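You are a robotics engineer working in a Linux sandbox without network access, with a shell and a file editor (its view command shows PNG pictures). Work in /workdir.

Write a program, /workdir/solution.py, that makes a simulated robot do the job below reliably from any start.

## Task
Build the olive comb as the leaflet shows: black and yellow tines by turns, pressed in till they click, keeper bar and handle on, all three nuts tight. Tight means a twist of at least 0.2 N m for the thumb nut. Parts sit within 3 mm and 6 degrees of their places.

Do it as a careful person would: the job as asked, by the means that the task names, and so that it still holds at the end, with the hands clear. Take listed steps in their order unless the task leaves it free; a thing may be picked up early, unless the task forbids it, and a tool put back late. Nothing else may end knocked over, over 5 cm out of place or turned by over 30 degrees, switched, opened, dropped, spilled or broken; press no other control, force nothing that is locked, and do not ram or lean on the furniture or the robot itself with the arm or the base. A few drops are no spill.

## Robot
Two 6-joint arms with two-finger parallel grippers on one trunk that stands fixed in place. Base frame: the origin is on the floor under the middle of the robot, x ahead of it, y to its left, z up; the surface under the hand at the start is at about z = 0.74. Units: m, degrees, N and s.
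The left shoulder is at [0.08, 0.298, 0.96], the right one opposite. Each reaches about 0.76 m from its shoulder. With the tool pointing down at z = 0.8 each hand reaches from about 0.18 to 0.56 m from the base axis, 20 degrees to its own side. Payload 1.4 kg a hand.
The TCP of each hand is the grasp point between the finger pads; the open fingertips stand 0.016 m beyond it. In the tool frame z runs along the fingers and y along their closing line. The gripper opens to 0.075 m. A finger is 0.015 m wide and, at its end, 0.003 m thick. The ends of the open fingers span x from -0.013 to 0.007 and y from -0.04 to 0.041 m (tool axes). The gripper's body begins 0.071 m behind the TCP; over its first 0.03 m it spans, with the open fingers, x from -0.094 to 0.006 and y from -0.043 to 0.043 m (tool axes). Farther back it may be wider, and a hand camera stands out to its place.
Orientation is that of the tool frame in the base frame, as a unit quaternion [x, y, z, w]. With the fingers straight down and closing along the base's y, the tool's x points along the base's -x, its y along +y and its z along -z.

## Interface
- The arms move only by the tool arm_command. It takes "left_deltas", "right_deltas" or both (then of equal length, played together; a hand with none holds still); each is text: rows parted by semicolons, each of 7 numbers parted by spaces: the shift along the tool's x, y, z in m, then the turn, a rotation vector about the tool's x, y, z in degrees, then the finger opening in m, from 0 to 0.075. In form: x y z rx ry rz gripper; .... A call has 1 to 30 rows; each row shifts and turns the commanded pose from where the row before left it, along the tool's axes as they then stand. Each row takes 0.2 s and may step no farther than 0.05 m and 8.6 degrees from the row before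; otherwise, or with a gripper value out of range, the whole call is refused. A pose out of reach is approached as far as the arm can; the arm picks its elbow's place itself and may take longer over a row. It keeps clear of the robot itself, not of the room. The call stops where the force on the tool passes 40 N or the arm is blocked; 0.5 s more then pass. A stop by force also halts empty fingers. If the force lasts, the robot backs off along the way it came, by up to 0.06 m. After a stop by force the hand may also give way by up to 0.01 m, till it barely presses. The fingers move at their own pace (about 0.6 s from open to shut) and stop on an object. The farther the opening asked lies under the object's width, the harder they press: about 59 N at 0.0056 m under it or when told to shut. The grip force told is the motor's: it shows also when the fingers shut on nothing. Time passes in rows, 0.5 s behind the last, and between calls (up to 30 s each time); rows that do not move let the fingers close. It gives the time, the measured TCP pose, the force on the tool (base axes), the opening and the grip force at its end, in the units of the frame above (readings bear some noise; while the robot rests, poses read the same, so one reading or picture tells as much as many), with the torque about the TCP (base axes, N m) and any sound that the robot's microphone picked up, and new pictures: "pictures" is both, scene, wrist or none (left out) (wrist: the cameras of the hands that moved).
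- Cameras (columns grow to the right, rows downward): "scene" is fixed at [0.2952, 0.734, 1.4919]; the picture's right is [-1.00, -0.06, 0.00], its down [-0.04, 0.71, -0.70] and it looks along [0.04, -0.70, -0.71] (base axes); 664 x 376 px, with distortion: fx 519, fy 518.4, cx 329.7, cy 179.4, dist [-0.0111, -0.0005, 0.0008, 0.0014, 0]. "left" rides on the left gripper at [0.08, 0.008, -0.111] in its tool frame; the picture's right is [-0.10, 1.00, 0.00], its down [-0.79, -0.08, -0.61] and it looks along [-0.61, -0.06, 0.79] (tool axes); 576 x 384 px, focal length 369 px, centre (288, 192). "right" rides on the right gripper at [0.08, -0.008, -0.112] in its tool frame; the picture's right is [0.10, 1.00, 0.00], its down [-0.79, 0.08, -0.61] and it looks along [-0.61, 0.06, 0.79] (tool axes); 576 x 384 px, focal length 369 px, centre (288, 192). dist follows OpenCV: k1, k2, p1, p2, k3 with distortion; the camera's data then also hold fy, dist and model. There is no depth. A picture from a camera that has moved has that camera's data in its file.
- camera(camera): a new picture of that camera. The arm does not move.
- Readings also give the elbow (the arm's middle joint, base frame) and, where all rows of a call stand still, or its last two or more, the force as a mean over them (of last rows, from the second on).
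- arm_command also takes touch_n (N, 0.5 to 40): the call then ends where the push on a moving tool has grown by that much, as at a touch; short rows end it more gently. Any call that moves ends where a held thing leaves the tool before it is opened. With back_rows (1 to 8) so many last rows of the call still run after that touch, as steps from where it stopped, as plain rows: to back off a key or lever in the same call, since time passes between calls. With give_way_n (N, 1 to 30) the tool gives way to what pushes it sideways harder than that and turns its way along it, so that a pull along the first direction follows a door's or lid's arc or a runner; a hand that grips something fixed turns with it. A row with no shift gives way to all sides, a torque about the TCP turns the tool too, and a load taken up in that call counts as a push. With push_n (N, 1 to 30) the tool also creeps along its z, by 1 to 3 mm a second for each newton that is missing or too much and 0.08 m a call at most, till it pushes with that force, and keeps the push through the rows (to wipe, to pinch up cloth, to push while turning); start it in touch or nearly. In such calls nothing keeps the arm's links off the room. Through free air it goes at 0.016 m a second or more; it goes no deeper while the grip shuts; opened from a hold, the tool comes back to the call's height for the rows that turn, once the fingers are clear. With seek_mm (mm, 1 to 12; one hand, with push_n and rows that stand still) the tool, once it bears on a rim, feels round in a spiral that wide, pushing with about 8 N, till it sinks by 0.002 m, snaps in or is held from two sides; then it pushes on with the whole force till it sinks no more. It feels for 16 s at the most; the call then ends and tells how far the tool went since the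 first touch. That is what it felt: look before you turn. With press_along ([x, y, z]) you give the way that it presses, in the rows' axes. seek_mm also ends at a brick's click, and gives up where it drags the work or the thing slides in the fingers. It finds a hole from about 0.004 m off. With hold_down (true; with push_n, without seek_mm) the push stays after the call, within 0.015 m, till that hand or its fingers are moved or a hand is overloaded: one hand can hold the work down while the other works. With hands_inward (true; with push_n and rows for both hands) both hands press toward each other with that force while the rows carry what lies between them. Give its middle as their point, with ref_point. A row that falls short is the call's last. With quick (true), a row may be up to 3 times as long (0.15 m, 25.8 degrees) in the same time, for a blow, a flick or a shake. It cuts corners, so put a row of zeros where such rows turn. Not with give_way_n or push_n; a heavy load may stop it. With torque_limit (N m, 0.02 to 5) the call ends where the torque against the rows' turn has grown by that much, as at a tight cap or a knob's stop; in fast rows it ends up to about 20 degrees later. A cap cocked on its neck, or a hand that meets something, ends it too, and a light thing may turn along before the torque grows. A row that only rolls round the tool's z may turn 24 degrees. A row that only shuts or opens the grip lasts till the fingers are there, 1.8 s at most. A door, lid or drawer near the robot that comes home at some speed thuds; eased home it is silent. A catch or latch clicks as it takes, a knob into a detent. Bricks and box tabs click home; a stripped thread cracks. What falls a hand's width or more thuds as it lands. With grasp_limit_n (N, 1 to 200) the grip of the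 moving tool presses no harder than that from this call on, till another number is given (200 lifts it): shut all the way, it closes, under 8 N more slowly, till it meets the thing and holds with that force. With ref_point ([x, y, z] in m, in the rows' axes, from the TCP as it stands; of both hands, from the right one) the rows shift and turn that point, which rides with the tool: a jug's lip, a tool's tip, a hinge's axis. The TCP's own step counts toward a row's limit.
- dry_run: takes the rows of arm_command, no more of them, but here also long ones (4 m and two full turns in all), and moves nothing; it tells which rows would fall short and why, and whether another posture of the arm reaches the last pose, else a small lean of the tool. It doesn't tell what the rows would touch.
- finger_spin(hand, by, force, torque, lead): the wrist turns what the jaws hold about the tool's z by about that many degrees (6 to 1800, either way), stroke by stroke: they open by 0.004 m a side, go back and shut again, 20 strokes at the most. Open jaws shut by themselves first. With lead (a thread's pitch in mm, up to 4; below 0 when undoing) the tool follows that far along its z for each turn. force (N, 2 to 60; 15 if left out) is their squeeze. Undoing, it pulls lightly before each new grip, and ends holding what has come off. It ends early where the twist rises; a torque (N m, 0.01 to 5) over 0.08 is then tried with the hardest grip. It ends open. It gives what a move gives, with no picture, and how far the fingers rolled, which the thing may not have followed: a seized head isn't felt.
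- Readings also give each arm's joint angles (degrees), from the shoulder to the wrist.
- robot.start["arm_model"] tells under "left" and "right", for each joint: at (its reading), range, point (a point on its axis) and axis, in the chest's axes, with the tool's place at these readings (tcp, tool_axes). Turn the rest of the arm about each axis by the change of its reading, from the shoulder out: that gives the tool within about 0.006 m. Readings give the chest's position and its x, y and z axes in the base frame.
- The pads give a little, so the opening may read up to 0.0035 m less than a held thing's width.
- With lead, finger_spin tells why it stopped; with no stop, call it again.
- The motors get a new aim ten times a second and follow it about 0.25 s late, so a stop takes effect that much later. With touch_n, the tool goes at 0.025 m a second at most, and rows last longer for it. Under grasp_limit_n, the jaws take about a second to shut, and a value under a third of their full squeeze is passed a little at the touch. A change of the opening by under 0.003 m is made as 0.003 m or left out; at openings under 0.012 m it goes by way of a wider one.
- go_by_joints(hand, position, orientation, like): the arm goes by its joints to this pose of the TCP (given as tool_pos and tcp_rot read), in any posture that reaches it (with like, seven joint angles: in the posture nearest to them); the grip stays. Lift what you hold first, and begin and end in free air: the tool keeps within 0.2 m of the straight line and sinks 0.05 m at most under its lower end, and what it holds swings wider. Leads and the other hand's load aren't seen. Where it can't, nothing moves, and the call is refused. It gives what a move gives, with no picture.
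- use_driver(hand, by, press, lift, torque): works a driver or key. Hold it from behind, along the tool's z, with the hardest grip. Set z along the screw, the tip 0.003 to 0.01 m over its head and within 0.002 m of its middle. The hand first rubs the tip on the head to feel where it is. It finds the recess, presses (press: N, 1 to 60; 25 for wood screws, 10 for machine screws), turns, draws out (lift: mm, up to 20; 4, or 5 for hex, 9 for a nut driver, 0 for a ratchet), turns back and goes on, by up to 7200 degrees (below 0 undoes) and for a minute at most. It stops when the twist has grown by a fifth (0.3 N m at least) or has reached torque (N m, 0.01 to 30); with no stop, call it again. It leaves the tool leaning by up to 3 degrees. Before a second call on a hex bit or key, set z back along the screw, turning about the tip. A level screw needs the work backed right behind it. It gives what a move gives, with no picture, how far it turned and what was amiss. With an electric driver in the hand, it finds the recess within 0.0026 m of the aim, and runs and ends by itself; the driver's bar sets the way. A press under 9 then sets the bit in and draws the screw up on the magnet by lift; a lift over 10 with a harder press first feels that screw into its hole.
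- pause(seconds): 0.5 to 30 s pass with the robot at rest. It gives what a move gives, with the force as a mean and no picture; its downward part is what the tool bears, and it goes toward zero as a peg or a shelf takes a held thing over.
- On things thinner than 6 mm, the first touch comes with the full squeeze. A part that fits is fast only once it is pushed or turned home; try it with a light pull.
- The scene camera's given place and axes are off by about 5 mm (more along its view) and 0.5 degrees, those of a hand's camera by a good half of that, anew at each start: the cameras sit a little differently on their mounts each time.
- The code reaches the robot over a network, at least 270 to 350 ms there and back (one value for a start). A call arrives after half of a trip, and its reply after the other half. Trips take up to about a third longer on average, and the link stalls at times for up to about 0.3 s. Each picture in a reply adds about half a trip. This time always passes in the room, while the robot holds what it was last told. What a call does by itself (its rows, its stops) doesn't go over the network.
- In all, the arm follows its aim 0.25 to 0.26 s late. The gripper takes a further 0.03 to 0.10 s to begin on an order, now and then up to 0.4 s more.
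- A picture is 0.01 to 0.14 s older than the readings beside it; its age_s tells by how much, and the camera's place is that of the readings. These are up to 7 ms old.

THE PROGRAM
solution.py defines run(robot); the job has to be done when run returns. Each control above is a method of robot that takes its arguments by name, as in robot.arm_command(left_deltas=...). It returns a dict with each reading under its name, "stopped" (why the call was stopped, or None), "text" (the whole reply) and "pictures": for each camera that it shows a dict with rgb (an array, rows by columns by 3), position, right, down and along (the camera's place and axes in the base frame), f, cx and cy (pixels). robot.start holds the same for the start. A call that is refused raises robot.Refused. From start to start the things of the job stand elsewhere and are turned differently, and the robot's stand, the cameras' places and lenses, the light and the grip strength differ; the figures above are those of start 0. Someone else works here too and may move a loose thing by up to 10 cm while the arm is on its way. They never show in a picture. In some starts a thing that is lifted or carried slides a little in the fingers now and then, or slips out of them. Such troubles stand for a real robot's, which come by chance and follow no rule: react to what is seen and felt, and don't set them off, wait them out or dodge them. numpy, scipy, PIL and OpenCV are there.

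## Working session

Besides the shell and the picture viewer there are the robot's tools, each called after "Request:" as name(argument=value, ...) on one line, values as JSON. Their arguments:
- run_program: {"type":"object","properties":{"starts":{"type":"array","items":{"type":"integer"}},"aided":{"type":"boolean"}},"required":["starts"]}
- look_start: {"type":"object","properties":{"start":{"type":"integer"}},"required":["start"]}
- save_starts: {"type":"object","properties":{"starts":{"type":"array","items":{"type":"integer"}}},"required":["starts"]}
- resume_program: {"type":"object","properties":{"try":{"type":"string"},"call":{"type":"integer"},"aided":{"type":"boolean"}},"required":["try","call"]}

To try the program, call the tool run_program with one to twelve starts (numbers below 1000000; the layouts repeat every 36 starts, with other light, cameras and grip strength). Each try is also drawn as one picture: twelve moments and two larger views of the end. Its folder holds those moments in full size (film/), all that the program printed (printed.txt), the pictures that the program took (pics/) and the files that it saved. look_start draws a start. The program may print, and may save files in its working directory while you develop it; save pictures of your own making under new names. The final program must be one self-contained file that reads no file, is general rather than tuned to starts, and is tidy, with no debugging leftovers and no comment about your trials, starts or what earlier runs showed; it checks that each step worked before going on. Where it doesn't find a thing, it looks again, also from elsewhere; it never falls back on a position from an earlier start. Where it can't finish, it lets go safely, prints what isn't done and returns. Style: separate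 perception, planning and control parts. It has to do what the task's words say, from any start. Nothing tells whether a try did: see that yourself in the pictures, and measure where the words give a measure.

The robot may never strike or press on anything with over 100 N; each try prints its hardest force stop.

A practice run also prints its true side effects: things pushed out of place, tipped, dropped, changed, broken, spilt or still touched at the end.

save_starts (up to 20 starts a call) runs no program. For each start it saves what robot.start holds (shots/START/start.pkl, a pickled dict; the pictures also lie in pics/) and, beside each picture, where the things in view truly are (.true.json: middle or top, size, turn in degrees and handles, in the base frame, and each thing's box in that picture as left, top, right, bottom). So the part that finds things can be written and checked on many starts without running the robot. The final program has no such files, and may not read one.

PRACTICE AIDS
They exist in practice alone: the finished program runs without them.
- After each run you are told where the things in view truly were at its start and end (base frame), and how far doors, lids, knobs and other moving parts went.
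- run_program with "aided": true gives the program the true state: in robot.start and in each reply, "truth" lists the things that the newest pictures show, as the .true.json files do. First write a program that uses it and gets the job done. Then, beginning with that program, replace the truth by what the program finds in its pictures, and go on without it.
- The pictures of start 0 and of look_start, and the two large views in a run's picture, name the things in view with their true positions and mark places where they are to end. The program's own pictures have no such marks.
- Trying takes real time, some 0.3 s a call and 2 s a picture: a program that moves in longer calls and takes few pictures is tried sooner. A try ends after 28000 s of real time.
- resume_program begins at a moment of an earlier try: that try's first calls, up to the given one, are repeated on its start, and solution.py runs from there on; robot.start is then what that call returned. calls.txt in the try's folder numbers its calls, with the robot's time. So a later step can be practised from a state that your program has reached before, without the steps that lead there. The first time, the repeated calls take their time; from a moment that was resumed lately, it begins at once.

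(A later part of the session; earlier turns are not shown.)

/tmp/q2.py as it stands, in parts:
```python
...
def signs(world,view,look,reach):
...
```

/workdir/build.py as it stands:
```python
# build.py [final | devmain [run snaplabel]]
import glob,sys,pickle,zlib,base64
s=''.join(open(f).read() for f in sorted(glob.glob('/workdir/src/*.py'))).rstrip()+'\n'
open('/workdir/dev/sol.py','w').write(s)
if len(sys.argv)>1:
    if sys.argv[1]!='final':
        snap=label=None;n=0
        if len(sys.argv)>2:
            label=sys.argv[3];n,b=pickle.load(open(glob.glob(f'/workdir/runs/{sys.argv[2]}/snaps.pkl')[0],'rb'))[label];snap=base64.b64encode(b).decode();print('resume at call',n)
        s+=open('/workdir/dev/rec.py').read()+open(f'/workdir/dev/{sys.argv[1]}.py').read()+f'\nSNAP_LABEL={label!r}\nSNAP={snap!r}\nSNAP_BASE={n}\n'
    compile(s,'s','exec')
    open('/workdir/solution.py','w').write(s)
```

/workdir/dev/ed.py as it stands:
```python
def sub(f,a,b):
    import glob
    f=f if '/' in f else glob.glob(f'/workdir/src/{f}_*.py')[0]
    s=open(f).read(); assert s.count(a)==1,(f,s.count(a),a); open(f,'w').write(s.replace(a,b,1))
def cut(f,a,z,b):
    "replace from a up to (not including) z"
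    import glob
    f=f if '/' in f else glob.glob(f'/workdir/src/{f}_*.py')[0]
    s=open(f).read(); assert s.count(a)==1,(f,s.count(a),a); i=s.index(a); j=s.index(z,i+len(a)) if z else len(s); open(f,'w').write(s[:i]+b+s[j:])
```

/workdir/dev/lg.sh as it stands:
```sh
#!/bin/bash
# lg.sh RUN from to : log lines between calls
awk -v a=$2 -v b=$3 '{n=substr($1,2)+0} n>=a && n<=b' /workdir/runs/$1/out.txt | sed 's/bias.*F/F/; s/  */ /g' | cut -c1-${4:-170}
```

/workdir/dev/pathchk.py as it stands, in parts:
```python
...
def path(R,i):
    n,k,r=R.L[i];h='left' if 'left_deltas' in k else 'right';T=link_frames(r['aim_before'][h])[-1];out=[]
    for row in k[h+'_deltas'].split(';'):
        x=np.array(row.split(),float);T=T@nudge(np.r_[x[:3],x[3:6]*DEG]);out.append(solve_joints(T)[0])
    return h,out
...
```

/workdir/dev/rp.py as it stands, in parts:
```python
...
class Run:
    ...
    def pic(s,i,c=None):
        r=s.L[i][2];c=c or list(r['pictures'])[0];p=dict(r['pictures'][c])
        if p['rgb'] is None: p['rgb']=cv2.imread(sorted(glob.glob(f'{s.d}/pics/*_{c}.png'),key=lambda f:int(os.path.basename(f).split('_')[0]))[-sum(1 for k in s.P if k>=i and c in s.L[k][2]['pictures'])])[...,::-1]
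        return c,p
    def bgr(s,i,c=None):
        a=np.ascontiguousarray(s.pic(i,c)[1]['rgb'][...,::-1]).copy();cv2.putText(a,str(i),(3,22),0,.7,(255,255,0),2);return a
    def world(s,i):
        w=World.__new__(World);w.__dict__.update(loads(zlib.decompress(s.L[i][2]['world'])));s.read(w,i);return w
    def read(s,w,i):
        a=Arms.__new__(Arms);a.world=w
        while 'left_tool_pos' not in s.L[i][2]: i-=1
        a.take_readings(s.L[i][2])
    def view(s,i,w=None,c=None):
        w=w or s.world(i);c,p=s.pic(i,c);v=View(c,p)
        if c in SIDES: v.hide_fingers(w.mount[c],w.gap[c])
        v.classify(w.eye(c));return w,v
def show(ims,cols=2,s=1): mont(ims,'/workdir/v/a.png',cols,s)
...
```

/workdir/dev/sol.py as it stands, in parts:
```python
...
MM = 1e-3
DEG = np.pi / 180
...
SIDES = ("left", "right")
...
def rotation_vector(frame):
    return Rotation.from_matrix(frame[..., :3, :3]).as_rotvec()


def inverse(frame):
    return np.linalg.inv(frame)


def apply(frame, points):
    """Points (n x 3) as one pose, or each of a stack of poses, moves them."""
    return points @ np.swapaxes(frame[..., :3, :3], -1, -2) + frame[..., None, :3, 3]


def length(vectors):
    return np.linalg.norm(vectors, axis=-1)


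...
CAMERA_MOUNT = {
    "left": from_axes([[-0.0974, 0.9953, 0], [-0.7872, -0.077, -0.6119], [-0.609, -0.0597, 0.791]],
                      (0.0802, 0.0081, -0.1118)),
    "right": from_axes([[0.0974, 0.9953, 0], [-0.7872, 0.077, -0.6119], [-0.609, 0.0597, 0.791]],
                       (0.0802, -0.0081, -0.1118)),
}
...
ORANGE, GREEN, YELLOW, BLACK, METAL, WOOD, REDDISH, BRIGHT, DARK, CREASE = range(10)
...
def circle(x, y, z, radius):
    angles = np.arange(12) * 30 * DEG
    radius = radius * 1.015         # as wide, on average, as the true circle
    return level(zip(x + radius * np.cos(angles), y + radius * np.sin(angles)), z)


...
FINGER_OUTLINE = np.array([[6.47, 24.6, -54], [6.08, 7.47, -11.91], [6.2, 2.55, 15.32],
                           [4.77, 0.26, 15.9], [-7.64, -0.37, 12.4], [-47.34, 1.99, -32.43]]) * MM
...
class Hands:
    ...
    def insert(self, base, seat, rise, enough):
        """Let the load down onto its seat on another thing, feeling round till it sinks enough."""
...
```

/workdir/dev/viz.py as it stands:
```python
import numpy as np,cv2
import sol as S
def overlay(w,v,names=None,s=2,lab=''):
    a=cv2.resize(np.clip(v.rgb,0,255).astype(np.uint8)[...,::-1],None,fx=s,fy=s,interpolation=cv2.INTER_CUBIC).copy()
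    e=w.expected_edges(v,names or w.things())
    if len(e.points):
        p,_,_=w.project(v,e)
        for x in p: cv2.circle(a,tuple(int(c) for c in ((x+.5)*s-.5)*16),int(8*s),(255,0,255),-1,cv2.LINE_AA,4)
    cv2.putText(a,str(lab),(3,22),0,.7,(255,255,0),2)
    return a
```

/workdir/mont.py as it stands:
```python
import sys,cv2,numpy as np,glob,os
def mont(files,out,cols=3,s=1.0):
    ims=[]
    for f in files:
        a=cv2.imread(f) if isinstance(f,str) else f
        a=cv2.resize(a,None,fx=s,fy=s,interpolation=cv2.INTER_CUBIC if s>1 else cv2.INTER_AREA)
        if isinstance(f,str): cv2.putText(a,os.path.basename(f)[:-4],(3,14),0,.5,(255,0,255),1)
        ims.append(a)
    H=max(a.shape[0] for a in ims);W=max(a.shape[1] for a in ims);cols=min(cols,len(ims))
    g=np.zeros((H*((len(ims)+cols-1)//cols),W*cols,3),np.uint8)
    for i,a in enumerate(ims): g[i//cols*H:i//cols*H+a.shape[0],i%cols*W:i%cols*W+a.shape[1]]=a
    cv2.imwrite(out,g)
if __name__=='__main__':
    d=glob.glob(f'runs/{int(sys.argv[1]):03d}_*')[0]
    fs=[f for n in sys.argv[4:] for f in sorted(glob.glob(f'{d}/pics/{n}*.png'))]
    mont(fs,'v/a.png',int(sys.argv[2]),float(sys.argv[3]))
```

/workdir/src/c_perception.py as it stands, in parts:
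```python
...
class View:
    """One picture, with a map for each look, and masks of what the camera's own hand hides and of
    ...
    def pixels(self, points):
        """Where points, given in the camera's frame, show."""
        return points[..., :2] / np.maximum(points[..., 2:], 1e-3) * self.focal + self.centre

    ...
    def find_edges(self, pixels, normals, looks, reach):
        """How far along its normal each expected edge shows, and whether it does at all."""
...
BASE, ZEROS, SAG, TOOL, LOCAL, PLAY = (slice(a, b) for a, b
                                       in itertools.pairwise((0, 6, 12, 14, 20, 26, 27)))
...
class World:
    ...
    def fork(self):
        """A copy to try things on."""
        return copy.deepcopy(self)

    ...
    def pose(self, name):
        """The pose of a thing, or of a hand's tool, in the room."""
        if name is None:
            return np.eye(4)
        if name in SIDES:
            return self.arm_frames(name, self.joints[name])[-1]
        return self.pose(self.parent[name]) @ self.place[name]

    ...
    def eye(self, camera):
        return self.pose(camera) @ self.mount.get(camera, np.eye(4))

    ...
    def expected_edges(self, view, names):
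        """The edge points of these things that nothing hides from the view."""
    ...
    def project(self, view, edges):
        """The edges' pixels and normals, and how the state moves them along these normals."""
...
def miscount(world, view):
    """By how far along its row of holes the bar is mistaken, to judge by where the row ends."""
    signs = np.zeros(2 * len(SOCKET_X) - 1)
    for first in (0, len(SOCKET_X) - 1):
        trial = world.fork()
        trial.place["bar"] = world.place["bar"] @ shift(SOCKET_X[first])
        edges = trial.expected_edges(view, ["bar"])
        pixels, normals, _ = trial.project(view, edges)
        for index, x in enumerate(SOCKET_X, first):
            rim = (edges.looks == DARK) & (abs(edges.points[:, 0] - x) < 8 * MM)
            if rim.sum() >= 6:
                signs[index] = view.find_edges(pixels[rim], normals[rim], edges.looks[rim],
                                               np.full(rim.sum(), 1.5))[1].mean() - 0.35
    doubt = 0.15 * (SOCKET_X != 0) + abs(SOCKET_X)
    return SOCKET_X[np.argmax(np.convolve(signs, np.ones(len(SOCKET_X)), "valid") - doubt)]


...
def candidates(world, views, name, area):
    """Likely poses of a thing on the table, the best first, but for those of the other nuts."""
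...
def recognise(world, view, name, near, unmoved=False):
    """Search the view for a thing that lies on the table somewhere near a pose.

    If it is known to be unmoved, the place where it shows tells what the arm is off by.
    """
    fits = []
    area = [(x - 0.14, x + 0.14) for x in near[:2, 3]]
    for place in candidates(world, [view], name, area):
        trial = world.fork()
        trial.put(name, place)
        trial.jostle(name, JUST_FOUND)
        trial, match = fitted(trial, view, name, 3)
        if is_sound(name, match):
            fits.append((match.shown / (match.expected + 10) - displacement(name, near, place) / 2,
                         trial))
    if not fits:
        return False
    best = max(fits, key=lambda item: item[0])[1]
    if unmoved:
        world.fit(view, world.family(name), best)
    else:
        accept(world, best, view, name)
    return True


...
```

```bash
cd /workdir && export OMP_NUM_THREADS=1 && python - <<'E'
import sys; sys.path.insert(0,'dev')
from ed import *
sub('c','''                signs[index] = view.find_edges(pixels[rim], normals[rim], edges.looks[rim],
                                               np.full(rim.sum(), 1.5))[1].mean() - 0.35''',
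'''                signs[index] = view.find_edges(pixels[rim], normals[rim], np.full(rim.sum(), CREASE),
                                               np.full(rim.sum(), 2.5))[1].mean() - 0.4''')
sub('c','''    for place in candidates(world, [view], name, area):
        trial = world.fork()''','''    for place in [near, *candidates(world, [view], name, area)]:
        trial = world.fork()''')
E
cat dev/rp.py; sh dev/lg.sh 021_start106 40 160 150
```

```text
import pickle,glob,zlib,sys,os,numpy as np,cv2,json
sys.path.insert(0,'/workdir');sys.path.insert(0,'/workdir/dev')
from mont import mont
from sol import *
import sol as S
from viz import overlay
np.set_printoptions(precision=2,suppress=True,linewidth=200)
class U(pickle.Unpickler):
    def find_class(s,m,n): return getattr(S,n) if m in('solution','__main__','solx') else super().find_class(m,n)
def loads(b):
    import io;return U(io.BytesIO(b)).load()
class Run:
    def __init__(s,run):
        s.d=sorted(glob.glob(f'/workdir/runs/{run}*'))[0] if not os.path.isdir(f'/workdir/runs/{run}') else f'/workdir/runs/{run}';s.L=pickle.load(open(s.d+'/log.pkl','rb'))
        s.P=[i for i,(n,k,r) in enumerate(s.L) if r.get('pictures')]
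    def pic(s,i,c=None):
        r=s.L[i][2];c=c or list(r['pictures'])[0];p=dict(r['pictures'][c])
        if p['rgb'] is None: p['rgb']=cv2.imread(sorted(glob.glob(f'{s.d}/pics/*_{c}.png'),key=lambda f:int(os.path.basename(f).split('_')[0]))[-sum(1 for k in s.P if k>=i and c in s.L[k][2]['pictures'])])[...,::-1]
        return c,p
    def bgr(s,i,c=None):
        a=np.ascontiguousarray(s.pic(i,c)[1]['rgb'][...,::-1]).copy();cv2.putText(a,str(i),(3,22),0,.7,(255,255,0),2);return a
    def world(s,i):
        w=World.__new__(World);w.__dict__.update(loads(zlib.decompress(s.L[i][2]['world'])));s.read(w,i);return w
    def read(s,w,i):
        a=Arms.__new__(Arms);a.world=w
        while 'left_tool_pos' not in s.L[i][2]: i-=1
        a.take_readings(s.L[i][2])
    def view(s,i,w=None,c=None):
        w=w or s.world(i);c,p=s.pic(i,c);v=View(c,p)
        if c in SIDES: v.hide_fingers(w.mount[c],w.gap[c])
        v.classify(w.eye(c));return w,v
def show(ims,cols=2,s=1): mont(ims,'/workdir/v/a.png',cols,s)
if __name__=='__main__':
    R=Run(sys.argv[1]);print(R.P);show([R.bgr(int(i)) for i in sys.argv[4:]],int(sys.argv[2]),float(sys.argv[3]))
def snap(run,label):
    n,b=pickle.load(open(f'/workdir/runs/{run}/snaps.pkl','rb'))[label];w,a,j=loads(zlib.decompress(b))[:3];W=World.__new__(World);W.__dict__.update(w);return W,a,j
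[40 98] travel r [448. 0. 918.] lean 24 miss [ 1.5 -0.3 0.6] F [-0.9, -1.0, 0.6] gap 75.1
[41 98] track right head True 387/442 [ 0.8 0.8 -0. ] [ 0. -0. 0.1] arm [-1. 0.3 0.3]
[41 98] SNAP surveyed
[41 98] SNAP yellow tine 5
[41 98] PLAN (16 ((handle (0.366 -0.031 -140)) (nut 1 (0.516 -0.231 0)) (head (0.431 -0.001 130)))) cpu 13.31
[41 98] > move handle (0.366 -0.031 -140)
[41 98] > review right [ 0.37 -0.03 0.74]
[42 115] travel r [340. -58. 936.] lean 0 miss [-1.2 -1. -1. ] F [-5.1, -4.9, -3.5] gap 75.1
[43 115] track right bar None 16/16 [0. 0. 0.] [-0. 0. -0.] arm [0. 0. 0.]
[43 115] track right handle True 66/71 [ 0.2 0.3 -0. ] [ 0. -0. -0.4] arm [-1.1 -0.9 0.2]
[43 115] track right nut 1 None 0/0 0/0 [-0. 0. 0.] [ 0. -0. 0.] arm [0. 0. 0.]
[43 115] track right nut 2 None 0/0 0/0 [-0. 0. 0.] [0. 0. 0.] arm [0. 0. 0.]
[43 115] track right nut 3 True 22/22 [-1.6 0.4 -0. ] [-0. 0. 0.] arm [0.2 0. 0.2]
[43 115] > take handle (1 1 0)
[44 120] travel r [457. -72. 830.] lean 0 miss [-1.4 2. -1.9] F [2.4, 1.6, 2.0] gap 75.1
[45 120] track right handle True 106/139 107/137 [-0.6 1.3 -0. ] [-0. 0. 0.] arm [-1.2 -0.1 -0.5]
[46 122] travel r [457. -71. 760.] lean 0 miss [ 0.3 -0.9 0.9] F [-9.8, -5.3, 1.8] gap 42.2
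[47 122] track right handle True 161/194 159/196 [ 0.4 -0.2 -0. ] [-0. 0. -0.] arm [0.6 1.8 0.6]
[48 124] glide r [457. -71. 760.] lean 0 miss [ 2.4 -0.6 0.8] F [3.2, 2.0, -0.3] gap 42.2
[49 126] glide r [457. -71. 760.] lean 0 miss [ 0.4 -0.3 -0.3] F [3.1, 1.4, -0.2] gap 42.2
[50 127] > set_down (0.366 -0.031 -140)
[52 136] travel r [380. -47. 765.] lean 0 miss [-2.2 -2. -3.2] F [-1.4, -1.1, 0.7] gap 25.5
[53 138] glide r [380. -47. 759.] lean 0 miss [-0.8 0.3 1.1] F [5.6, 2.7, -1.7] gap 25.5
[53 138] > let_go None (0.366 -0.031 -140)
[54 139] > find_again handle right
[55 145] travel r [332. -66. 964.] lean 0 miss [ 1.2 -0.1 2.6] F [0.4, -0.3, -1.0] gap 35.7
[56 145] recognise right handle True 91/96 91/96 50/87 [ 3.3 -0.3 -0. ] [-0. -0. 0.2] arm [-0.1 -0.1 0.1]
[56 145] > move nut 1 (0.516 -0.231 0)
[56 145] > review right [ 0.52 -0.23 0.74]
[57 149] travel r [ 479. -240. 936.] lean 0 miss [-0.6 3.4 -0.6] F [-3.9, -0.8, -0.4] gap 35.7
[58 149] track right bar None 0/0 0/0 [0. 0. 0.] [0. 0. 0.] arm [0. 0. 0.]
[58 149] track right handle None 5/17 6/18 [0. 0. 0.] [-0. -0. 0.] arm [0. 0. 0.]
[58 149] track right nut 1 True 1/12 17/17 [ 4.8 8.1 -0. ] [ 0. -0. -0.] arm [-0.1 -0.1 -0. ]
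[58 149] track right nut 2 True 4/28 27/28 [ 3.6 5.2 -0. ] [-0. 0. -0.] arm [-0. -0.1 0. ]
[58 149] track right nut 3 None 0/0 0/0 [ 0. -0. 0.] [-0. -0. -0.] arm [0. 0. 0.]
[58 149] > take nut 1 (1 7 0)
[59 155] travel r [ 698. -213. 802.] lean 53 miss [-1.2 -1.7 0.6] F [3.5, 0.5, 0.9] gap 35.7
[60 155] track right nut 1 True 40/40 [ 0.1 -3.6 -0. ] [ 0. 0. -0.] arm [0.1 1.4 0.4]
[61 160] travel r [ 754. -216. 760.] lean 53 miss [11.2 -0.5 19. ] F [-8.1, -0.8, 4.0] gap 42.5
[62 160] track right nut 1 False 0/60 0/60 [-0. 0. 0.] [-0. -0. 0.] arm [0. 0. 0.]
[62 160] TROUBLE the nut 1 is not where it was ['arrange', 'move', 'take', 'reach_for', 'glance']
[62 160] SNAP trouble62
[62 160] > find_again nut 1
[63 164] travel r [ 595. -241. 893.] lean 36 miss [ -8.6 -0.3 -11.2] F [10.7, 1.2, 0.0] gap 42.5
[64 164] recognise right nut 1 True 26/26 [0.2 0.2 0. ] [-0. -0. -0.] arm [ 0. -0.1 -0. ]
[64 164] PLAN (16 ((nut 1 (0.516 -0.231 0)) (head (0.431 -0.001 130)))) cpu 10.79
[64 164] > move nut 1 (0.516 -0.231 0)
[64 164] > review right [ 0.52 -0.23 0.74]
[65 179] travel r [ 479. -240. 936.] lean 0 miss [ 1.4 -0.6 -1.4] F [0.2, 0.3, 0.3] gap 42.5
[66 179] track right bar None 0/0 0/0 [ 0. 0. -0.] [-0. 0. -0.] arm [0. 0. 0.]
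[66 179] track right handle None 2/11 5/11 [-0. -0. 0.] [-0. 0. 0.] arm [0. 0. 0.]
[66 179] track right nut 1 True 20/20 [ 1.2 1.5 -0. ] [ 0. -0. -0.] arm [-0.2 -0.6 -0.1]
[66 179] track right nut 2 True 27/28 [0.2 0.6 0. ] [-0. 0. -0.] arm [-0.1 -0.3 -0.1]
[66 179] track right nut 3 None 0/0 0/0 [-0. 0. 0.] [ 0. -0. -0.] arm [0. 0. 0.]
[66 179] > take nut 1 (1 7 1)
[67 185] travel r [ 701. -232. 802.] lean 53 miss [-1.4 3.9 1.7] F [0.1, -0.1, 1.9] gap 42.5
[68 185] track right nut 1 True 37/40 [ 0.4 -0.9 -0. ] [ 0. -0. -0.] arm [0. 0.7 0.7]
[69 190] travel r [ 756. -219. 760.] lean 53 miss [4.5 1. 7.1] F [-1.5, 0.0, 1.3] gap 42.5
[70 190] track right nut 1 False 0/53 2/53 [ 0. -0. 0.] [-0. 0. 0.] arm [0. 0. 0.]
[70 190] TROUBLE the nut 1 is not where it was ['arrange', 'move', 'take', 'reach_for', 'glance']
[70 190] SNAP trouble70
[70 190] > find_again nut 1
[71 195] travel r [ 596. -241. 893.] lean 36 miss [-3. -2.7 -6.2] F [3.2, 0.7, -0.5] gap 42.5
[72 195] recognise right nut 1 True 26/26 [ 7. -5.4 0. ] [-0. 0. 0.] arm [ 0. -0. 0.]
[72 195] > slide nut 1 right (0.002 0.002 96) 0.0750 (-0.039 -0.009 0)
[73 201] travel r [ 726. -224. 816.] lean 76 miss [-0.2 1.1 0.5] F [-2.5, -0.4, 1.5] gap 42.5
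[74 201] track right nut 1 True 44/45 [ 1. -0.9 0. ] [-0. 0. -0.] arm [-0.6 -0.3 -1.4]
[75 204] travel r [ 776. -220. 804.] lean 76 miss [-0.3 -0. 1.2] F [-3.7, -1.6, 2.1] gap 74.5
[76 204] track right nut 1 True 3/30 23/33 [7.3 2.4 0. ] [ 0. 0. -0.] arm [-0.2 -0.1 -0.1]
[76 204] TROUBLE the nut 1 is not where it was ['arrange', 'bring_within_reach', 'slide', 'reach_for']
[76 204] SNAP trouble76
[76 204] > find_again nut 1
[77 211] travel r [ 612. -243. 893.] lean 36 miss [ 1.8 -0.6 0.2] F [12.6, 0.0, 0.0] gap 74.5
[78 211] recognise right nut 1 True 27/27 [-7.1 -0.5 -0. ] [-0. -0. 0.] arm [ 0.1 0.1 -0. ]
[78 211] > slide nut 1 right (0.002 0.002 96) 0.0750 (-0.039 -0.010 0)
[79 218] travel r [ 728. -223. 816.] lean 76 miss [-1.6 2.1 -0.1] F [-2.9, -0.1, 1.6] gap 74.5
[80 218] track right nut 1 True 41/42 [-0.6 -0.3 0. ] [-0. 0. -0.] arm [0.1 0.5 0.2]
[81 222] travel r [ 775. -218. 804.] lean 76 miss [ 0.4 -0.2 -0.1] F [-3.5, -1.3, 2.3] gap 74.5
[82 222] track right nut 1 True 1/27 25/29 [8.3 1.5 0. ] [0. 0. 0.] arm [-0.2 -0.1 -0.2]
[82 222] TROUBLE the nut 1 is not where it was ['arrange', 'bring_within_reach', 'slide', 'reach_for']
[82 222] SNAP trouble82
[82 222] > find_again nut 1
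[83 229] travel r [ 612. -243. 893.] lean 36 miss [ 2.3 -2.5 -2.1] F [3.8, -0.1, -0.4] gap 74.5
[84 229] recognise right nut 1 True 27/27 [-8.4 -1.7 -0. ] [-0. -0. 0.] arm [ 0. 0. -0.]
[84 229] > slide nut 1 right (0.002 0.002 96) 0.0750 (-0.039 -0.010 0)
[85 236] travel r [ 727. -224. 816.] lean 76 miss [-0.7 2.8 2.1] F [-2.7, 0.8, 1.8] gap 74.5
[86 236] track right nut 1 True 40/42 [ 1.1 -0.9 0. ] [ 0. -0. 0.] arm [-0.4 0.4 -0.9]
[87 240] travel r [ 776. -219. 804.] lean 76 miss [-0.2 1. -0.7] F [-3.4, -0.1, 1.3] gap 74.5
[88 240] track right nut 1 True 5/25 24/27 [ 6.3 2. -0. ] [0. 0. 0.] arm [-0.1 -0.1 -0.1]
[89 242] glide r [ 783. -217. 804.] lean 76 miss [-0.9 0.5 -0.2] F [-4.5, 1.0, 2.1] gap 74.5
[90 244] glide r [ 783. -217. 799.] lean 76 miss [1.1 0.5 4.5] F [-4.2, 0.2, 3.0] gap 74.5
[92 250] glide r [ 744. -227. 804.] lean 76 miss [ 1.5 -2.2 1.1] F [-4.4, 0.2, 3.3] gap 74.5
[92 250] > find_again nut 1 right
[93 256] travel r [ 572. -251. 893.] lean 36 miss [-0.7 -4. 0. ] F [7.7, -0.3, -1.3] gap 74.5
[94 256] recognise right nut 1 True 26/26 [ 2. 5. -0.] [ 0. -0. -0.] arm [ 0. -0. -0.]
[94 256] PLAN (16 ((nut 1 (0.516 -0.231 0)) (head (0.431 -0.001 130)))) cpu 14.38
[94 256] > move nut 1 (0.516 -0.231 0)
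[94 256] > review right [ 0.52 -0.23 0.74]
[95 274] travel r [ 479. -240. 936.] lean 0 miss [ 0.7 -0.8 -1. ] F [-5.1, -0.6, -0.9] gap 74.5
[96 274] track right bar None 0/0 0/0 [-0. 0. 0.] [-0. -0. 0.] arm [0. 0. 0.]
[96 274] track right handle None 3/14 5/13 [0. 0. 0.] [0. 0. 0.] arm [0. 0. 0.]
[96 274] track right nut 1 True 21/21 [ 1.1 2.1 -0. ] [-0. -0. 0.] arm [-0.1 -0.9 -0.1]
[96 274] track right nut 2 True 15/16 [-0.2 -0.1 0. ] [-0. 0. -0.] arm [0.1 0.2 0. ]
[96 274] track right nut 3 True 1/18 15/15 [3.5 6.4 0. ] [-0. -0. 0.] arm [-0. -0.1 -0.1]
[96 274] > take nut 1 (1 7 23)
[97 281] travel r [ 681. -205. 802.] lean 53 miss [-1.4 3.6 -0.5] F [3.9, 0.9, -0.1] gap 74.5
[98 281] track right nut 1 True 40/40 [-0.4 -1.1 0. ] [-0. 0. 0.] arm [ 0.2 1.3 -0.2]
[99 286] travel r [ 735. -220. 760.] lean 53 miss [ 7.5 3.5 15.8] F [-1.3, 0.3, 2.6] gap 42.5
[100 286] track right nut 1 False 0/54 1/55 [0. 0. 0.] [-0. -0. -0.] arm [0. 0. 0.]
[100 286] TROUBLE the nut 1 is not where it was ['arrange', 'move', 'take', 'reach_for', 'glance']
[100 286] SNAP trouble100
[100 286] > find_again nut 1
[101 291] travel r [ 575. -247. 893.] lean 36 miss [-3.7 -1.3 -8.3] F [5.2, 0.7, -0.4] gap 42.5
[102 291] recognise right nut 1 True 26/26 [-2.1 -2.2 -0. ] [ 0. -0. -0.] arm [ 0. 0. -0.]
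[102 291] PLAN (16 ((nut 1 (0.516 -0.231 0)) (head (0.431 -0.001 130)))) cpu 11.42
[102 291] > move nut 1 (0.516 -0.231 0)
[102 291] > review right [ 0.52 -0.23 0.74]
[103 306] travel r [ 479. -240. 936.] lean 0 miss [-1.9 -2.4 -1.6] F [-11.5, -2.6, -3.9] gap 42.5
[104 306] track right bar None 0/0 0/0 [-0. 0. -0.] [-0. -0. 0.] arm [0. 0. 0.]
[104 306] track right handle None 5/15 5/15 [ 0. 0. -0.] [ 0. -0. -0.] arm [0. 0. 0.]
[104 306] track right nut 1 True 21/21 [ 0.8 1.7 -0. ] [-0. -0. 0.] arm [-0. -0.8 -0.1]
[104 306] track right nut 2 True 20/28 27/28 [-0.3 -0.2 -0. ] [ 0. 0. -0.] arm [0.2 0.4 0.1]
[104 306] track right nut 3 None 0/0 0/0 [-0. 0. 0.] [-0. -0. -0.] arm [0. 0. 0.]
[104 306] > take nut 1 (1 7 1)
[105 312] travel r [ 680. -240. 802.] lean 53 miss [0.2 4.6 1.5] F [1.1, 0.0, 1.2] gap 42.5
[106 312] track right nut 1 True 40/41 [ 0.2 -0.3 0. ] [ 0. 0. -0.] arm [-0.1 0.4 -0.1]
[107 316] travel r [ 734. -226. 760.] lean 53 miss [ 0.1 -0.4 -1.3] F [-4.5, 0.4, 1.0] gap 42.5
[108 316] track right nut 1 False 7/51 7/51 [-0. 0. 0.] [-0. -0. 0.] arm [0. 0. 0.]
[108 316] TROUBLE the nut 1 is not where it was ['arrange', 'move', 'take', 'reach_for', 'glance']
[108 316] SNAP trouble108
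[108 316] > find_again nut 1
[109 322] travel r [ 575. -247. 893.] lean 36 miss [-0. -2.3 -0.3] F [5.0, -0.2, 3.1] gap 42.5
[110 322] recognise right nut 1 True 26/26 [-0.1 -1.4 0. ] [-0. -0. 0.] arm [ 0. -0. -0.]
[110 322] PLAN (16 ((nut 1 (0.516 -0.231 0)) (head (0.431 -0.001 130)))) cpu 10.89
[110 322] > move nut 1 (0.516 -0.231 0)
[110 322] > review right [ 0.52 -0.23 0.74]
[111 336] travel r [ 479. -240. 936.] lean 0 miss [ 1.3 -0.1 0.4] F [11.5, 0.5, 2.4] gap 42.5
[112 336] track right bar None 0/0 0/0 [ 0. -0. 0.] [-0. 0. -0.] arm [0. 0. 0.]
[112 336] track right handle None 4/11 4/11 [0. 0. 0.] [ 0. -0. -0.] arm [0. 0. 0.]
[112 336] track right nut 1 True 5/21 21/21 [ 4. 5.3 -0. ] [ 0. -0. 0.] arm [-0. -0.1 -0.1]
[112 336] track right nut 2 True 28/28 [ 0. 0.2 -0. ] [-0. 0. -0.] arm [-0.1 -0.6 0. ]
[112 336] track right nut 3 None 0/0 0/0 [0. 0. 0.] [0. 0. 0.] arm [0. 0. 0.]
[112 336] > take nut 1 (1 7 23)
[113 342] travel r [ 684. -203. 802.] lean 53 miss [-2.1 0.6 1.2] F [-0.5, 0.0, 0.4] gap 42.5
[114 342] track right nut 1 True 40/40 [-1.6 -2.1 -0. ] [0. 0. 0.] arm [0.4 1.9 0.6]
[115 347] travel r [ 736. -220. 760.] lean 53 miss [11.2 3.4 15.7] F [4.4, 0.8, 0.8] gap 42.5
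[116 347] track right nut 1 False 0/56 0/55 [0. 0. 0.] [0. 0. 0.] arm [0. 0. 0.]
[116 347] TROUBLE the nut 1 is not where it was ['arrange', 'move', 'take', 'reach_for', 'glance']
[116 347] SNAP trouble116
[116 347] > find_again nut 1
[117 352] travel r [ 577. -246. 893.] lean 36 miss [-5.3 -1.8 -8.5] F [5.2, 1.3, -0.7] gap 42.5
[118 352] recognise right nut 1 True 26/26 [-2.2 -3.9 0. ] [-0. -0. -0.] arm [ 0. 0. -0.]
[118 352] PLAN (16 ((nut 1 (0.516 -0.231 0)) (head (0.431 -0.001 130)))) cpu 11.05
[118 352] > move nut 1 (0.516 -0.231 0)
[118 352] > review right [ 0.52 -0.23 0.74]
[119 367] travel r [ 479. -240. 936.] lean 0 miss [-0.3 -0.8 0. ] F [-7.4, -0.8, -2.7] gap 42.5
[120 367] track right bar None 0/0 0/0 [0. 0. 0.] [ 0. -0. 0.] arm [0. 0. 0.]
[120 367] track right handle None 2/13 5/13 [0. 0. 0.] [ 0. -0. 0.] arm [0. 0. 0.]
[120 367] track right nut 1 True 8/21 21/21 [ 1.7 5.3 -0. ] [ 0. -0. -0.] arm [-0. -0.1 -0. ]
[120 367] track right nut 2 True 28/28 [-0.1 0. -0. ] [-0. -0. -0.] arm [ 0.2 -0.1 0.2]
[120 367] track right nut 3 None 0/0 0/0 [ 0. -0. 0.] [ 0. -0. -0.] arm [0. 0. 0.]
[120 367] > take nut 1 (1 7 1)
[121 373] travel r [ 683. -238. 802.] lean 53 miss [-1.2 1.3 -0.1] F [-2.5, -0.5, 2.6] gap 42.5
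[122 373] track right nut 1 True 37/41 [-0.4 -1. -0. ] [ 0. 0. -0.] arm [0. 0.8 0.8]
[123 377] travel r [ 736. -225. 760.] lean 53 miss [ 1.2 -1. 0.7] F [-5.8, -0.3, 1.6] gap 42.5
[124 377] track right nut 1 False 9/52 7/51 [-0. 0. 0.] [-0. -0. -0.] arm [0. 0. 0.]
[124 377] TROUBLE the nut 1 is not where it was ['arrange', 'move', 'take', 'reach_for', 'glance']
[124 377] SNAP trouble124
[124 377] > find_again nut 1
[125 382] travel r [ 577. -246. 893.] lean 36 miss [-1.5 -1.7 -0. ] F [4.8, 0.1, 0.5] gap 42.5
[126 382] recognise right nut 1 True 26/26 [-1.2 -3.3 0. ] [-0. -0. -0.] arm [ 0. -0. -0.]
[126 382] PLAN (16 ((nut 1 (0.516 -0.231 0)) (head (0.431 -0.001 130)))) cpu 12.19
[126 382] > move nut 1 (0.516 -0.231 0)
[126 382] > review right [ 0.52 -0.23 0.74]
[127 398] travel r [ 479. -240. 936.] lean 0 miss [ 0.7 0.2 -3. ] F [-1.4, -0.6, -1.0] gap 42.5
[128 398] track right bar None 0/0 0/0 [0. 0. 0.] [ 0. 0. -0.] arm [0. 0. 0.]
[128 398] track right handle None 4/12 4/12 [-0. 0. 0.] [ 0. -0. -0.] arm [0. 0. 0.]
[128 398] track right nut 1 True 21/21 [ 0.9 1.5 -0. ] [-0. -0. 0.] arm [-0.1 -0.7 -0.1]
[128 398] track right nut 2 True 28/28 [-0.2 -0. -0. ] [-0. -0. 0.] arm [0.2 0.1 0.1]
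[128 398] track right nut 3 None 0/0 0/0 [0. 0. 0.] [0. 0. 0.] arm [0. 0. 0.]
[128 398] > take nut 1 (1 7 23)
[129 404] travel r [ 682. -207. 802.] lean 53 miss [1.8 1.1 4.8] F [0.7, -0.6, -0.2] gap 42.5
[130 404] track right nut 1 True 41/41 [-0.5 -0.6 -0. ] [ 0. 0. -0.] arm [0.2 0.8 0.4]
[131 408] travel r [ 736. -222. 760.] lean 53 miss [ 8.2 2.5 15.6] F [-15.2, -2.3, 5.0] gap 42.5
[132 408] track right nut 1 False 2/54 2/55 [0. 0. 0.] [-0. 0. -0.] arm [0. 0. 0.]
[132 408] TROUBLE the nut 1 is not where it was ['arrange', 'move', 'take', 'reach_for', 'glance']
[132 408] SNAP trouble132
[132 408] > find_again nut 1
[133 414] travel r [ 576. -248. 893.] lean 36 miss [ -8.3 -0.2 -12.9] F [5.1, 0.6, -0.2] gap 42.5
[134 414] recognise right nut 1 True 26/26 [-1.2 -3.4 0. ] [-0. -0. 0.] arm [ 0. 0.1 -0. ]
[134 414] PLAN (16 ((nut 1 (0.516 -0.231 0)) (head (0.431 -0.001 130)))) cpu 11.51
[134 414] > move nut 1 (0.516 -0.231 0)
[134 414] > review right [ 0.52 -0.23 0.74]
[135 429] travel r [ 479. -240. 936.] lean 0 miss [-3.5 -1.4 -2.2] F [1.2, -0.6, -0.2] gap 42.5
[136 429] track right bar None 0/0 0/0 [0. 0. 0.] [0. 0. 0.] arm [0. 0. 0.]
[136 429] track right handle None 4/19 2/19 [ 0. 0. -0.] [ 0. -0. -0.] arm [0. 0. 0.]
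[136 429] track right nut 1 True 6/21 21/21 [1. 6. 0.] [ 0. -0. -0.] arm [ 0. -0.1 -0. ]
[136 429] track right nut 2 True 27/28 [-0.1 0.1 0. ] [-0. -0. 0.] arm [ 0.3 -0.4 0.2]
[136 429] track right nut 3 None 0/0 0/0 [0. 0. 0.] [0. 0. 0.] arm [0. 0. 0.]
[136 429] > take nut 1 (1 6 1)
[137 435] travel r [ 689. -238. 805.] lean 48 miss [1.5 1.6 0.9] F [0.2, 0.3, 1.1] gap 42.5
[138 435] track right nut 1 True 42/42 [-0.1 0.3 0. ] [0. 0. 0.] arm [ 0.1 -0.3 -0. ]
[139 440] travel r [ 740. -224. 758.] lean 48 miss [3.4 3.8 7.1] F [10.2, -0.4, 0.7] gap 42.5
[140 440] track right nut 1 False 4/59 7/59 [0. 0. 0.] [ 0. 0. -0.] arm [0. 0. 0.]
[140 440] TROUBLE the nut 1 is not where it was ['arrange', 'move', 'take', 'reach_for', 'glance']
[140 440] SNAP trouble140
[140 440] > find_again nut 1
[141 445] travel r [ 577. -246. 893.] lean 36 miss [-1.2 -2.2 -4.1] F [7.0, 0.3, 1.1] gap 42.5
[142 445] recognise right nut 1 True 26/26 [ 6.5 -6.1 -0. ] [-0. -0. -0.] arm [ 0. -0.1 -0. ]
[142 445] PLAN (16 ((nut 1 (0.516 -0.231 0)) (head (0.431 -0.001 130)))) cpu 11.53
[142 445] > move nut 1 (0.516 -0.231 0)
[142 445] > review right [ 0.52 -0.23 0.74]
[143 460] travel r [ 479. -240. 936.] lean 0 miss [-2.8 -2.5 -1.4] F [-7.7, 0.1, -2.9] gap 42.5
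[144 460] track right bar None 0/0 0/0 [0. 0. 0.] [0. 0. 0.] arm [0. 0. 0.]
[144 460] track right handle None 1/19 4/18 [-0. 0. 0.] [-0. 0. 0.] arm [0. 0. 0.]
[144 460] track right nut 1 True 21/21 [-0.5 1.3 0. ] [0. 0. 0.] arm [ 0.2 -0.6 0.1]
[144 460] track right nut 2 True 28/28 [-0.1 -0. 0. ] [-0. -0. 0.] arm [0.2 0.2 0.1]
[144 460] track right nut 3 None 0/0 0/0 [ 0. 0. -0.] [ 0. -0. 0.] arm [0. 0. 0.]
[144 460] > take nut 1 (1 7 23)
[145 466] travel r [ 689. -210. 802.] lean 53 miss [ 1.1 1.1 -2.3] F [-2.5, -1.9, 1.2] gap 42.5
[146 466] track right nut 1 True 41/41 [-0.1 -0.7 0. ] [-0. 0. 0.] arm [-0. 1.1 -0.3]
[147 470] travel r [ 743. -225. 760.] lean 53 miss [10.7 5.6 18.4] F [-5.1, -0.7, 3.6] gap 42.5
[148 470] track right nut 1 False 3/59 3/59 [ 0. 0. -0.] [ 0. -0. 0.] arm [0. 0. 0.]
[148 470] TROUBLE the nut 1 is not where it was ['arrange', 'move', 'take', 'reach_for', 'glance']
[148 470] SNAP trouble148
[148 470] > find_again nut 1
[149 476] travel r [ 583. -250. 893.] lean 36 miss [-6. -0.8 -8.7] F [-2.6, 0.9, -0.4] gap 42.5
[150 476] recognise right nut 1 True 26/26 [-1.2 -3.2 -0. ] [-0. -0. -0.] arm [ 0. -0. -0.]
[150 476] PLAN (16 ((nut 1 (0.516 -0.231 0)) (head (0.431 -0.001 130)))) cpu 14.05
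[150 476] > move nut 1 (0.516 -0.231 0)
[150 476] > review right [ 0.52 -0.23 0.74]
[151 494] travel r [ 479. -240. 936.] lean 0 miss [-0.7 -3.7 -1.4] F [-14.7, -1.8, -4.1] gap 42.5
[152 494] track right bar None 0/0 0/0 [0. 0. 0.] [0. 0. 0.] arm [0. 0. 0.]
[152 494] track right handle None 5/12 4/13 [0. 0. 0.] [-0. -0. -0.] arm [0. 0. 0.]
[152 494] track right nut 1 True 21/21 [ 1.3 1.3 -0. ] [ 0. -0. -0.] arm [-0.2 -0.5 -0.2]
[152 494] track right nut 2 True 27/28 [-0.1 -0.1 -0. ] [-0. 0. -0.] arm [0.1 0.6 0. ]
[152 494] track right nut 3 None 0/0 0/0 [0. 0. 0.] [-0. -0. -0.] arm [0. 0. 0.]
[152 494] > take nut 1 (1 7 1)
[153 500] travel r [ 689. -246. 802.] lean 53 miss [2.2 5.3 1.5] F [-0.7, 0.8, 1.0] gap 42.5
[154 500] track right nut 1 True 36/41 [-0.2 0.2 -0. ] [0. 0. 0.] arm [ 0.1 -0.4 0.3]
[155 504] travel r [ 743. -231. 760.] lean 53 miss [1.6 0.6 7.2] F [-4.1, -0.3, 2.2] gap 42.5
[156 504] track right nut 1 False 2/52 5/52 [-0. 0. 0.] [-0. -0. -0.] arm [0. 0. 0.]
[156 504] TROUBLE the nut 1 is not where it was ['arrange', 'move', 'take', 'reach_for', 'glance']
[156 504] SNAP trouble156
[156 504] GAVE UP the nut 1 is not where it was
[158 513] travel r [ 200. -500. 1000.] lean 0 miss [-1.1 1.1 -2.7] F [-0.7, 2.8, -0.8] gap 42.5
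[158 513] real time 643.07 cpu 168.00 pictures 74
```

```bash
cd /workdir && export OMP_NUM_THREADS=1 && python build.py && cat dev/viz.py && python - <<'E'
import sys; sys.path.insert(0,'dev')
from rp import *
R=Run('021_start106')
ims=[]
for i in (60,62,76,106,108,124):
    w,v=R.view(i); ims.append(overlay(w,v,['nut 1'],R.bgr(i)) if 0 else R.bgr(i))
    e=w.expected_edges(v,['nut 1']); p=w.project(v,e)[0]
    for x,y in p: cv2.circle(ims[-1],(int(x+.5),int(y+.5)),1,(0,0,255),-1)
    print(i,w.pose('nut 1')[:3,3]*1e3,[(t['name'],t['centre'],t['tilt']) for t in R.L[i][2].get('truth',[]) if 'nut' in t['name']], w.joints['right']/DEG, (w.errors['right'][ZEROS]/DEG), w.errors['right'][SAG]/DEG)
show(ims,3,1)
E
```

```text
import numpy as np,cv2
import sol as S
def overlay(w,v,names=None,s=2,lab=''):
    a=cv2.resize(np.clip(v.rgb,0,255).astype(np.uint8)[...,::-1],None,fx=s,fy=s,interpolation=cv2.INTER_CUBIC).copy()
    e=w.expected_edges(v,names or w.things())
    if len(e.points):
        p,_,_=w.project(v,e)
        for x in p: cv2.circle(a,tuple(int(c) for c in ((x+.5)*s-.5)*16),int(8*s),(255,0,255),-1,cv2.LINE_AA,4)
    cv2.putText(a,str(lab),(3,22),0,.7,(255,255,0),2)
    return a
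60 [ 764.01 -212.66  740.  ] [('thumb nut', [0.613, -0.125, 0.748], 0), ('thumb nut', [0.77, -0.214, 0.748], 0)] [  8.88  58.65 -18.81 -96.74  -4.78  -3.01] [-0.07  0.17  0.73  3.81 -1.92 -3.24] [0.01 0.07]
62 [ 764.11 -216.31  740.  ] [('thumb nut', [0.613, -0.125, 0.748], 0), ('thumb nut', [0.771, -0.214, 0.748], 0)] [  7.56  81.02 -56.25 -84.9   -3.82  -1.22] [-0.01  0.27  0.6   3.9  -1.94 -3.56] [0.   0.07]
76 [ 773.53 -222.23  740.  ] [('thumb nut', [0.613, -0.125, 0.748], 0), ('thumb nut', [0.78, -0.215, 0.748], 0)] [   1.74   78.36  -27.84 -131.26    6.42  -85.62] [ 0.02  0.39  0.59  4.01 -1.94 -3.75] [-0.    0.03]
106 [ 743.88 -222.81  740.  ] [('thumb nut', [0.613, -0.125, 0.748], 0), ('thumb nut', [0.75, -0.219, 0.748], 0)] [  3.61  54.79 -11.33 -99.99  11.66  10.47] [ 0.05  0.34  0.38  4.14 -1.97 -3.99] [0.02 0.05]
108 [ 744.13 -223.08  740.  ] [('thumb nut', [0.613, -0.125, 0.748], 0), ('thumb nut', [0.75, -0.219, 0.748], 0)] [  4.35  73.62 -38.14 -92.51  11.28  10.38] [ 0.06  0.33  0.4   4.13 -1.98 -4.01] [0.02 0.04]
124 [ 746.17 -222.33  739.99] [('thumb nut', [0.613, -0.125, 0.748], 0), ('thumb nut', [0.751, -0.22, 0.748], 0)] [  4.46  74.29 -39.88 -91.47  10.77  10.22] [ 0.09  0.36  0.19  4.31 -2.   -4.21] [0.01 0.05]
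```

View /workdir/v/a.png

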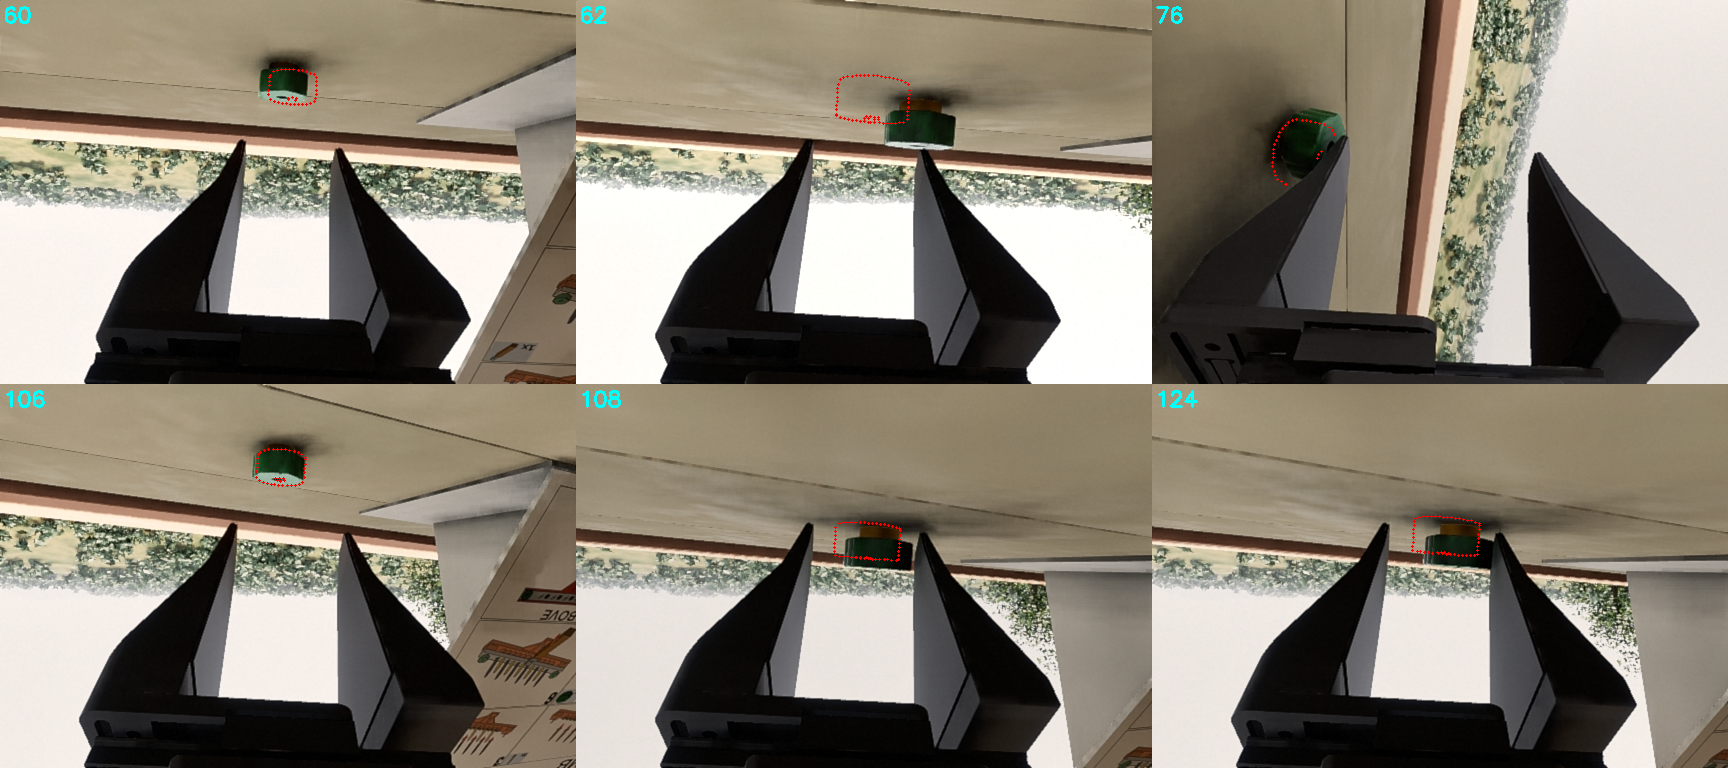

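```bash
cd /workdir && export OMP_NUM_THREADS=1 && python - <<'E'
import sys; sys.path.insert(0,'dev')
from rp import *
R=Run('021_start106')
w=R.world(60)
for s in SIDES:
    d=inverse(CAMERA_MOUNT[s])@w.mount[s]; print(s,d[:3,3]/MM,rotation_vector(d)/DEG)
    e=w.errors[s]; print(e[:3]/MM,e[3:6]/DEG,e[ZEROS]/DEG,e[SAG]/DEG,e[TOOL][:3]/MM,e[TOOL][3:]/DEG)
for i in (58,60,62,64,66,68,70,72,74,76,98,100,102,104,106,108,114,116,122,124):
    w,v=R.view(i)
    t=[t['centre'] for t in R.L[i][2].get('truth',[]) if 'nut' in t['name'] and t['centre'][0]>.7]
    if not t: continue
    p=np.array(t[0]); p[2]=.751
    px=v.pixels(apply(inverse(w.eye('right')),p[None]))[0]
    m=(v.maps[GREEN]>.5).astype(np.uint8); n,lab,st,c=cv2.connectedComponentsWithStats(cv2.morphologyEx(m,cv2.MORPH_OPEN,np.ones((5,5),np.uint8)))
    k=1+np.argmin(length(c[1:]-px)); dist=length(p-w.eye('right')[:3,3])
    print(i,p,'dist %.0f'%(dist*1e3),'lat mm %.1f'%((st[k,0]+st[k,2]/2-.5-px[0])*dist/369*1e3), w.joints['right']/DEG, 'F',R.L[i-1][2]['right_contact_force'],R.L[i-1][2]['right_ft_torque'], R.L[i][2]['pictures']['right'].get('age_s'))
ims=[]
for i in (R.P[1],R.P[2],60,108):
    w=R.world(60); R.read(w,i); c,p=R.pic(i); v=View(c,p); a=R.bgr(i)
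    for s in (1,-1):
        q=v.pixels(apply(inverse(w.mount[c]),(FINGER_OUTLINE+[0,w.gap[c]/2,0])*[1,s,1])); cv2.polylines(a,[q.round().astype(np.int32)],False,(0,0,255),1)
    ims.append(a)
show(ims,2,1)
E
```

```text
left [-0.13 -0.62 -0.27] [ 0.23 -0.02  0.08]
[-9.64  4.24 -0.72] [ 0.33 -0.31  0.01] [ 0.01 -0.02 -0.08 -1.37 -1.94 -2.8 ] [ 0. -0.] [-0.89  0.06  0.07] [-0.2   0.21  0.02]
right [-0.71  1.03 -1.63] [0.12 0.09 0.1 ]
[ 8.67  4.15 -2.58] [-0.26 -0.77 -0.02] [-0.07  0.17  0.73  3.81 -1.92 -3.24] [0.01 0.07] [ 0.6   0.94 -0.53] [ 0.24 -0.05  0.  ]
58 [ 0.77 -0.21  0.75] dist 477 lat mm 2.9 [  8.04  46.48 -41.07  -9.46   2.67   4.86] F [-3.9, -0.8, -0.4] [0.01, -0.05, 0.05] 0.048
60 [ 0.77 -0.21  0.75] dist 220 lat mm 2.5 [  8.88  58.65 -18.81 -96.74  -4.78  -3.01] F [3.5, 0.5, 0.9] [-0.02, 0.1, 0.03] 0.041
62 [ 0.77 -0.21  0.75] dist 148 lat mm 17.4 [  7.56  81.02 -56.25 -84.9   -3.82  -1.22] F [-8.1, -0.8, 4.0] [0.02, 0.01, -0.02] 0.024
64 [ 0.77 -0.21  0.75] dist 364 lat mm -0.9 [  5.68  37.73 -10.27 -65.57   3.07   4.05] F [10.7, 1.2, 0.0] [-0.03, 0.07, 0.03] 0.019
66 [ 0.77 -0.21  0.75] dist 475 lat mm 2.2 [  7.53  46.85 -41.52  -9.53   2.89   4.83] F [0.2, 0.3, 0.3] [0.0, -0.03, -0.01] 0.03
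68 [ 0.77 -0.21  0.75] dist 218 lat mm -1.6 [  4.09  59.15 -20.   -95.84  11.4    9.99] F [0.1, -0.1, 1.9] [0.0, 0.01, 0.03] 0.028
70 [ 0.78 -0.21  0.75] dist 160 lat mm 9.8 [  4.97  82.58 -57.76 -83.11  10.54   9.79] F [-1.5, 0.0, 1.3] [0.05, -0.06, 0.06] 0.038
72 [ 0.78 -0.21  0.75] dist 369 lat mm -5.8 [  5.5   38.45 -12.26 -65.01   3.3    4.57] F [3.2, 0.7, -0.5] [0.01, 0.03, 0.04] 0.043
74 [ 0.78 -0.21  0.75] dist 203 lat mm -2.0 [   1.29   67.23   -5.44 -141.95    6.82  -85.38] F [-2.5, -0.4, 1.5] [0.0, 0.02, -0.02] 0.025
76 [ 0.78 -0.21  0.75] dist 158 lat mm -0.1 [   1.74   78.36  -27.84 -131.26    6.42  -85.62] F [-3.7, -1.6, 2.1] [-0.01, 0.02, -0.01] 0.04
98 [ 0.75 -0.22  0.75] dist 219 lat mm -6.8 [ 13.53  57.75 -17.62 -93.7  -19.46 -14.61] F [3.9, 0.9, -0.1] [0.0, 0.09, 0.05] 0.047
100 [ 0.75 -0.22  0.75] dist 150 lat mm 10.5 [ 10.49  75.69 -45.87 -86.56 -17.56 -12.46] F [-1.3, 0.3, 2.6] [0.02, 0.04, 0.0] 0.017
102 [ 0.75 -0.22  0.75] dist 361 lat mm -4.9 [  5.29  33.86  -4.43 -67.85   2.91   4.62] F [5.2, 0.7, -0.4] [-0.01, -0.01, -0.02] 0.02
104 [ 0.75 -0.22  0.75] dist 462 lat mm -1.1 [  7.52  46.06 -40.03  -9.96   2.79   4.95] F [-11.5, -2.6, -3.9] [0.03, -0.08, 0.04] 0.016
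106 [ 0.75 -0.22  0.75] dist 219 lat mm -3.3 [  3.61  54.79 -11.33 -99.99  11.66  10.47] F [1.1, 0.0, 1.2] [0.03, 0.04, -0.03] 0.018
108 [ 0.75 -0.22  0.75] dist 157 lat mm 1.8 [  4.35  73.62 -38.14 -92.51  11.28  10.38] F [-4.5, 0.4, 1.0] [0.01, 0.0, 0.06] 0.029
114 [ 0.75 -0.22  0.75] dist 217 lat mm -7.3 [ 13.37  57.99 -18.57 -92.93 -19.57 -14.31] F [-0.5, 0.0, 0.4] [-0.02, 0.06, 0.01] 0.047
116 [ 0.75 -0.22  0.75] dist 147 lat mm 12.2 [ 10.39  76.82 -47.38 -87.27 -17.4  -12.49] F [4.4, 0.8, 0.8] [-0.01, 0.0, -0.01] 0.048
122 [ 0.75 -0.22  0.75] dist 218 lat mm -3.7 [   3.43   55.12  -11.47 -100.28   11.74   10.79] F [-2.5, -0.5, 2.6] [0.0, 0.02, -0.01] 0.037
124 [ 0.75 -0.22  0.75] dist 155 lat mm 3.6 [  4.46  74.29 -39.88 -91.47  10.77  10.22] F [-5.8, -0.3, 1.6] [0.0, 0.02, 0.03] 0.041
```

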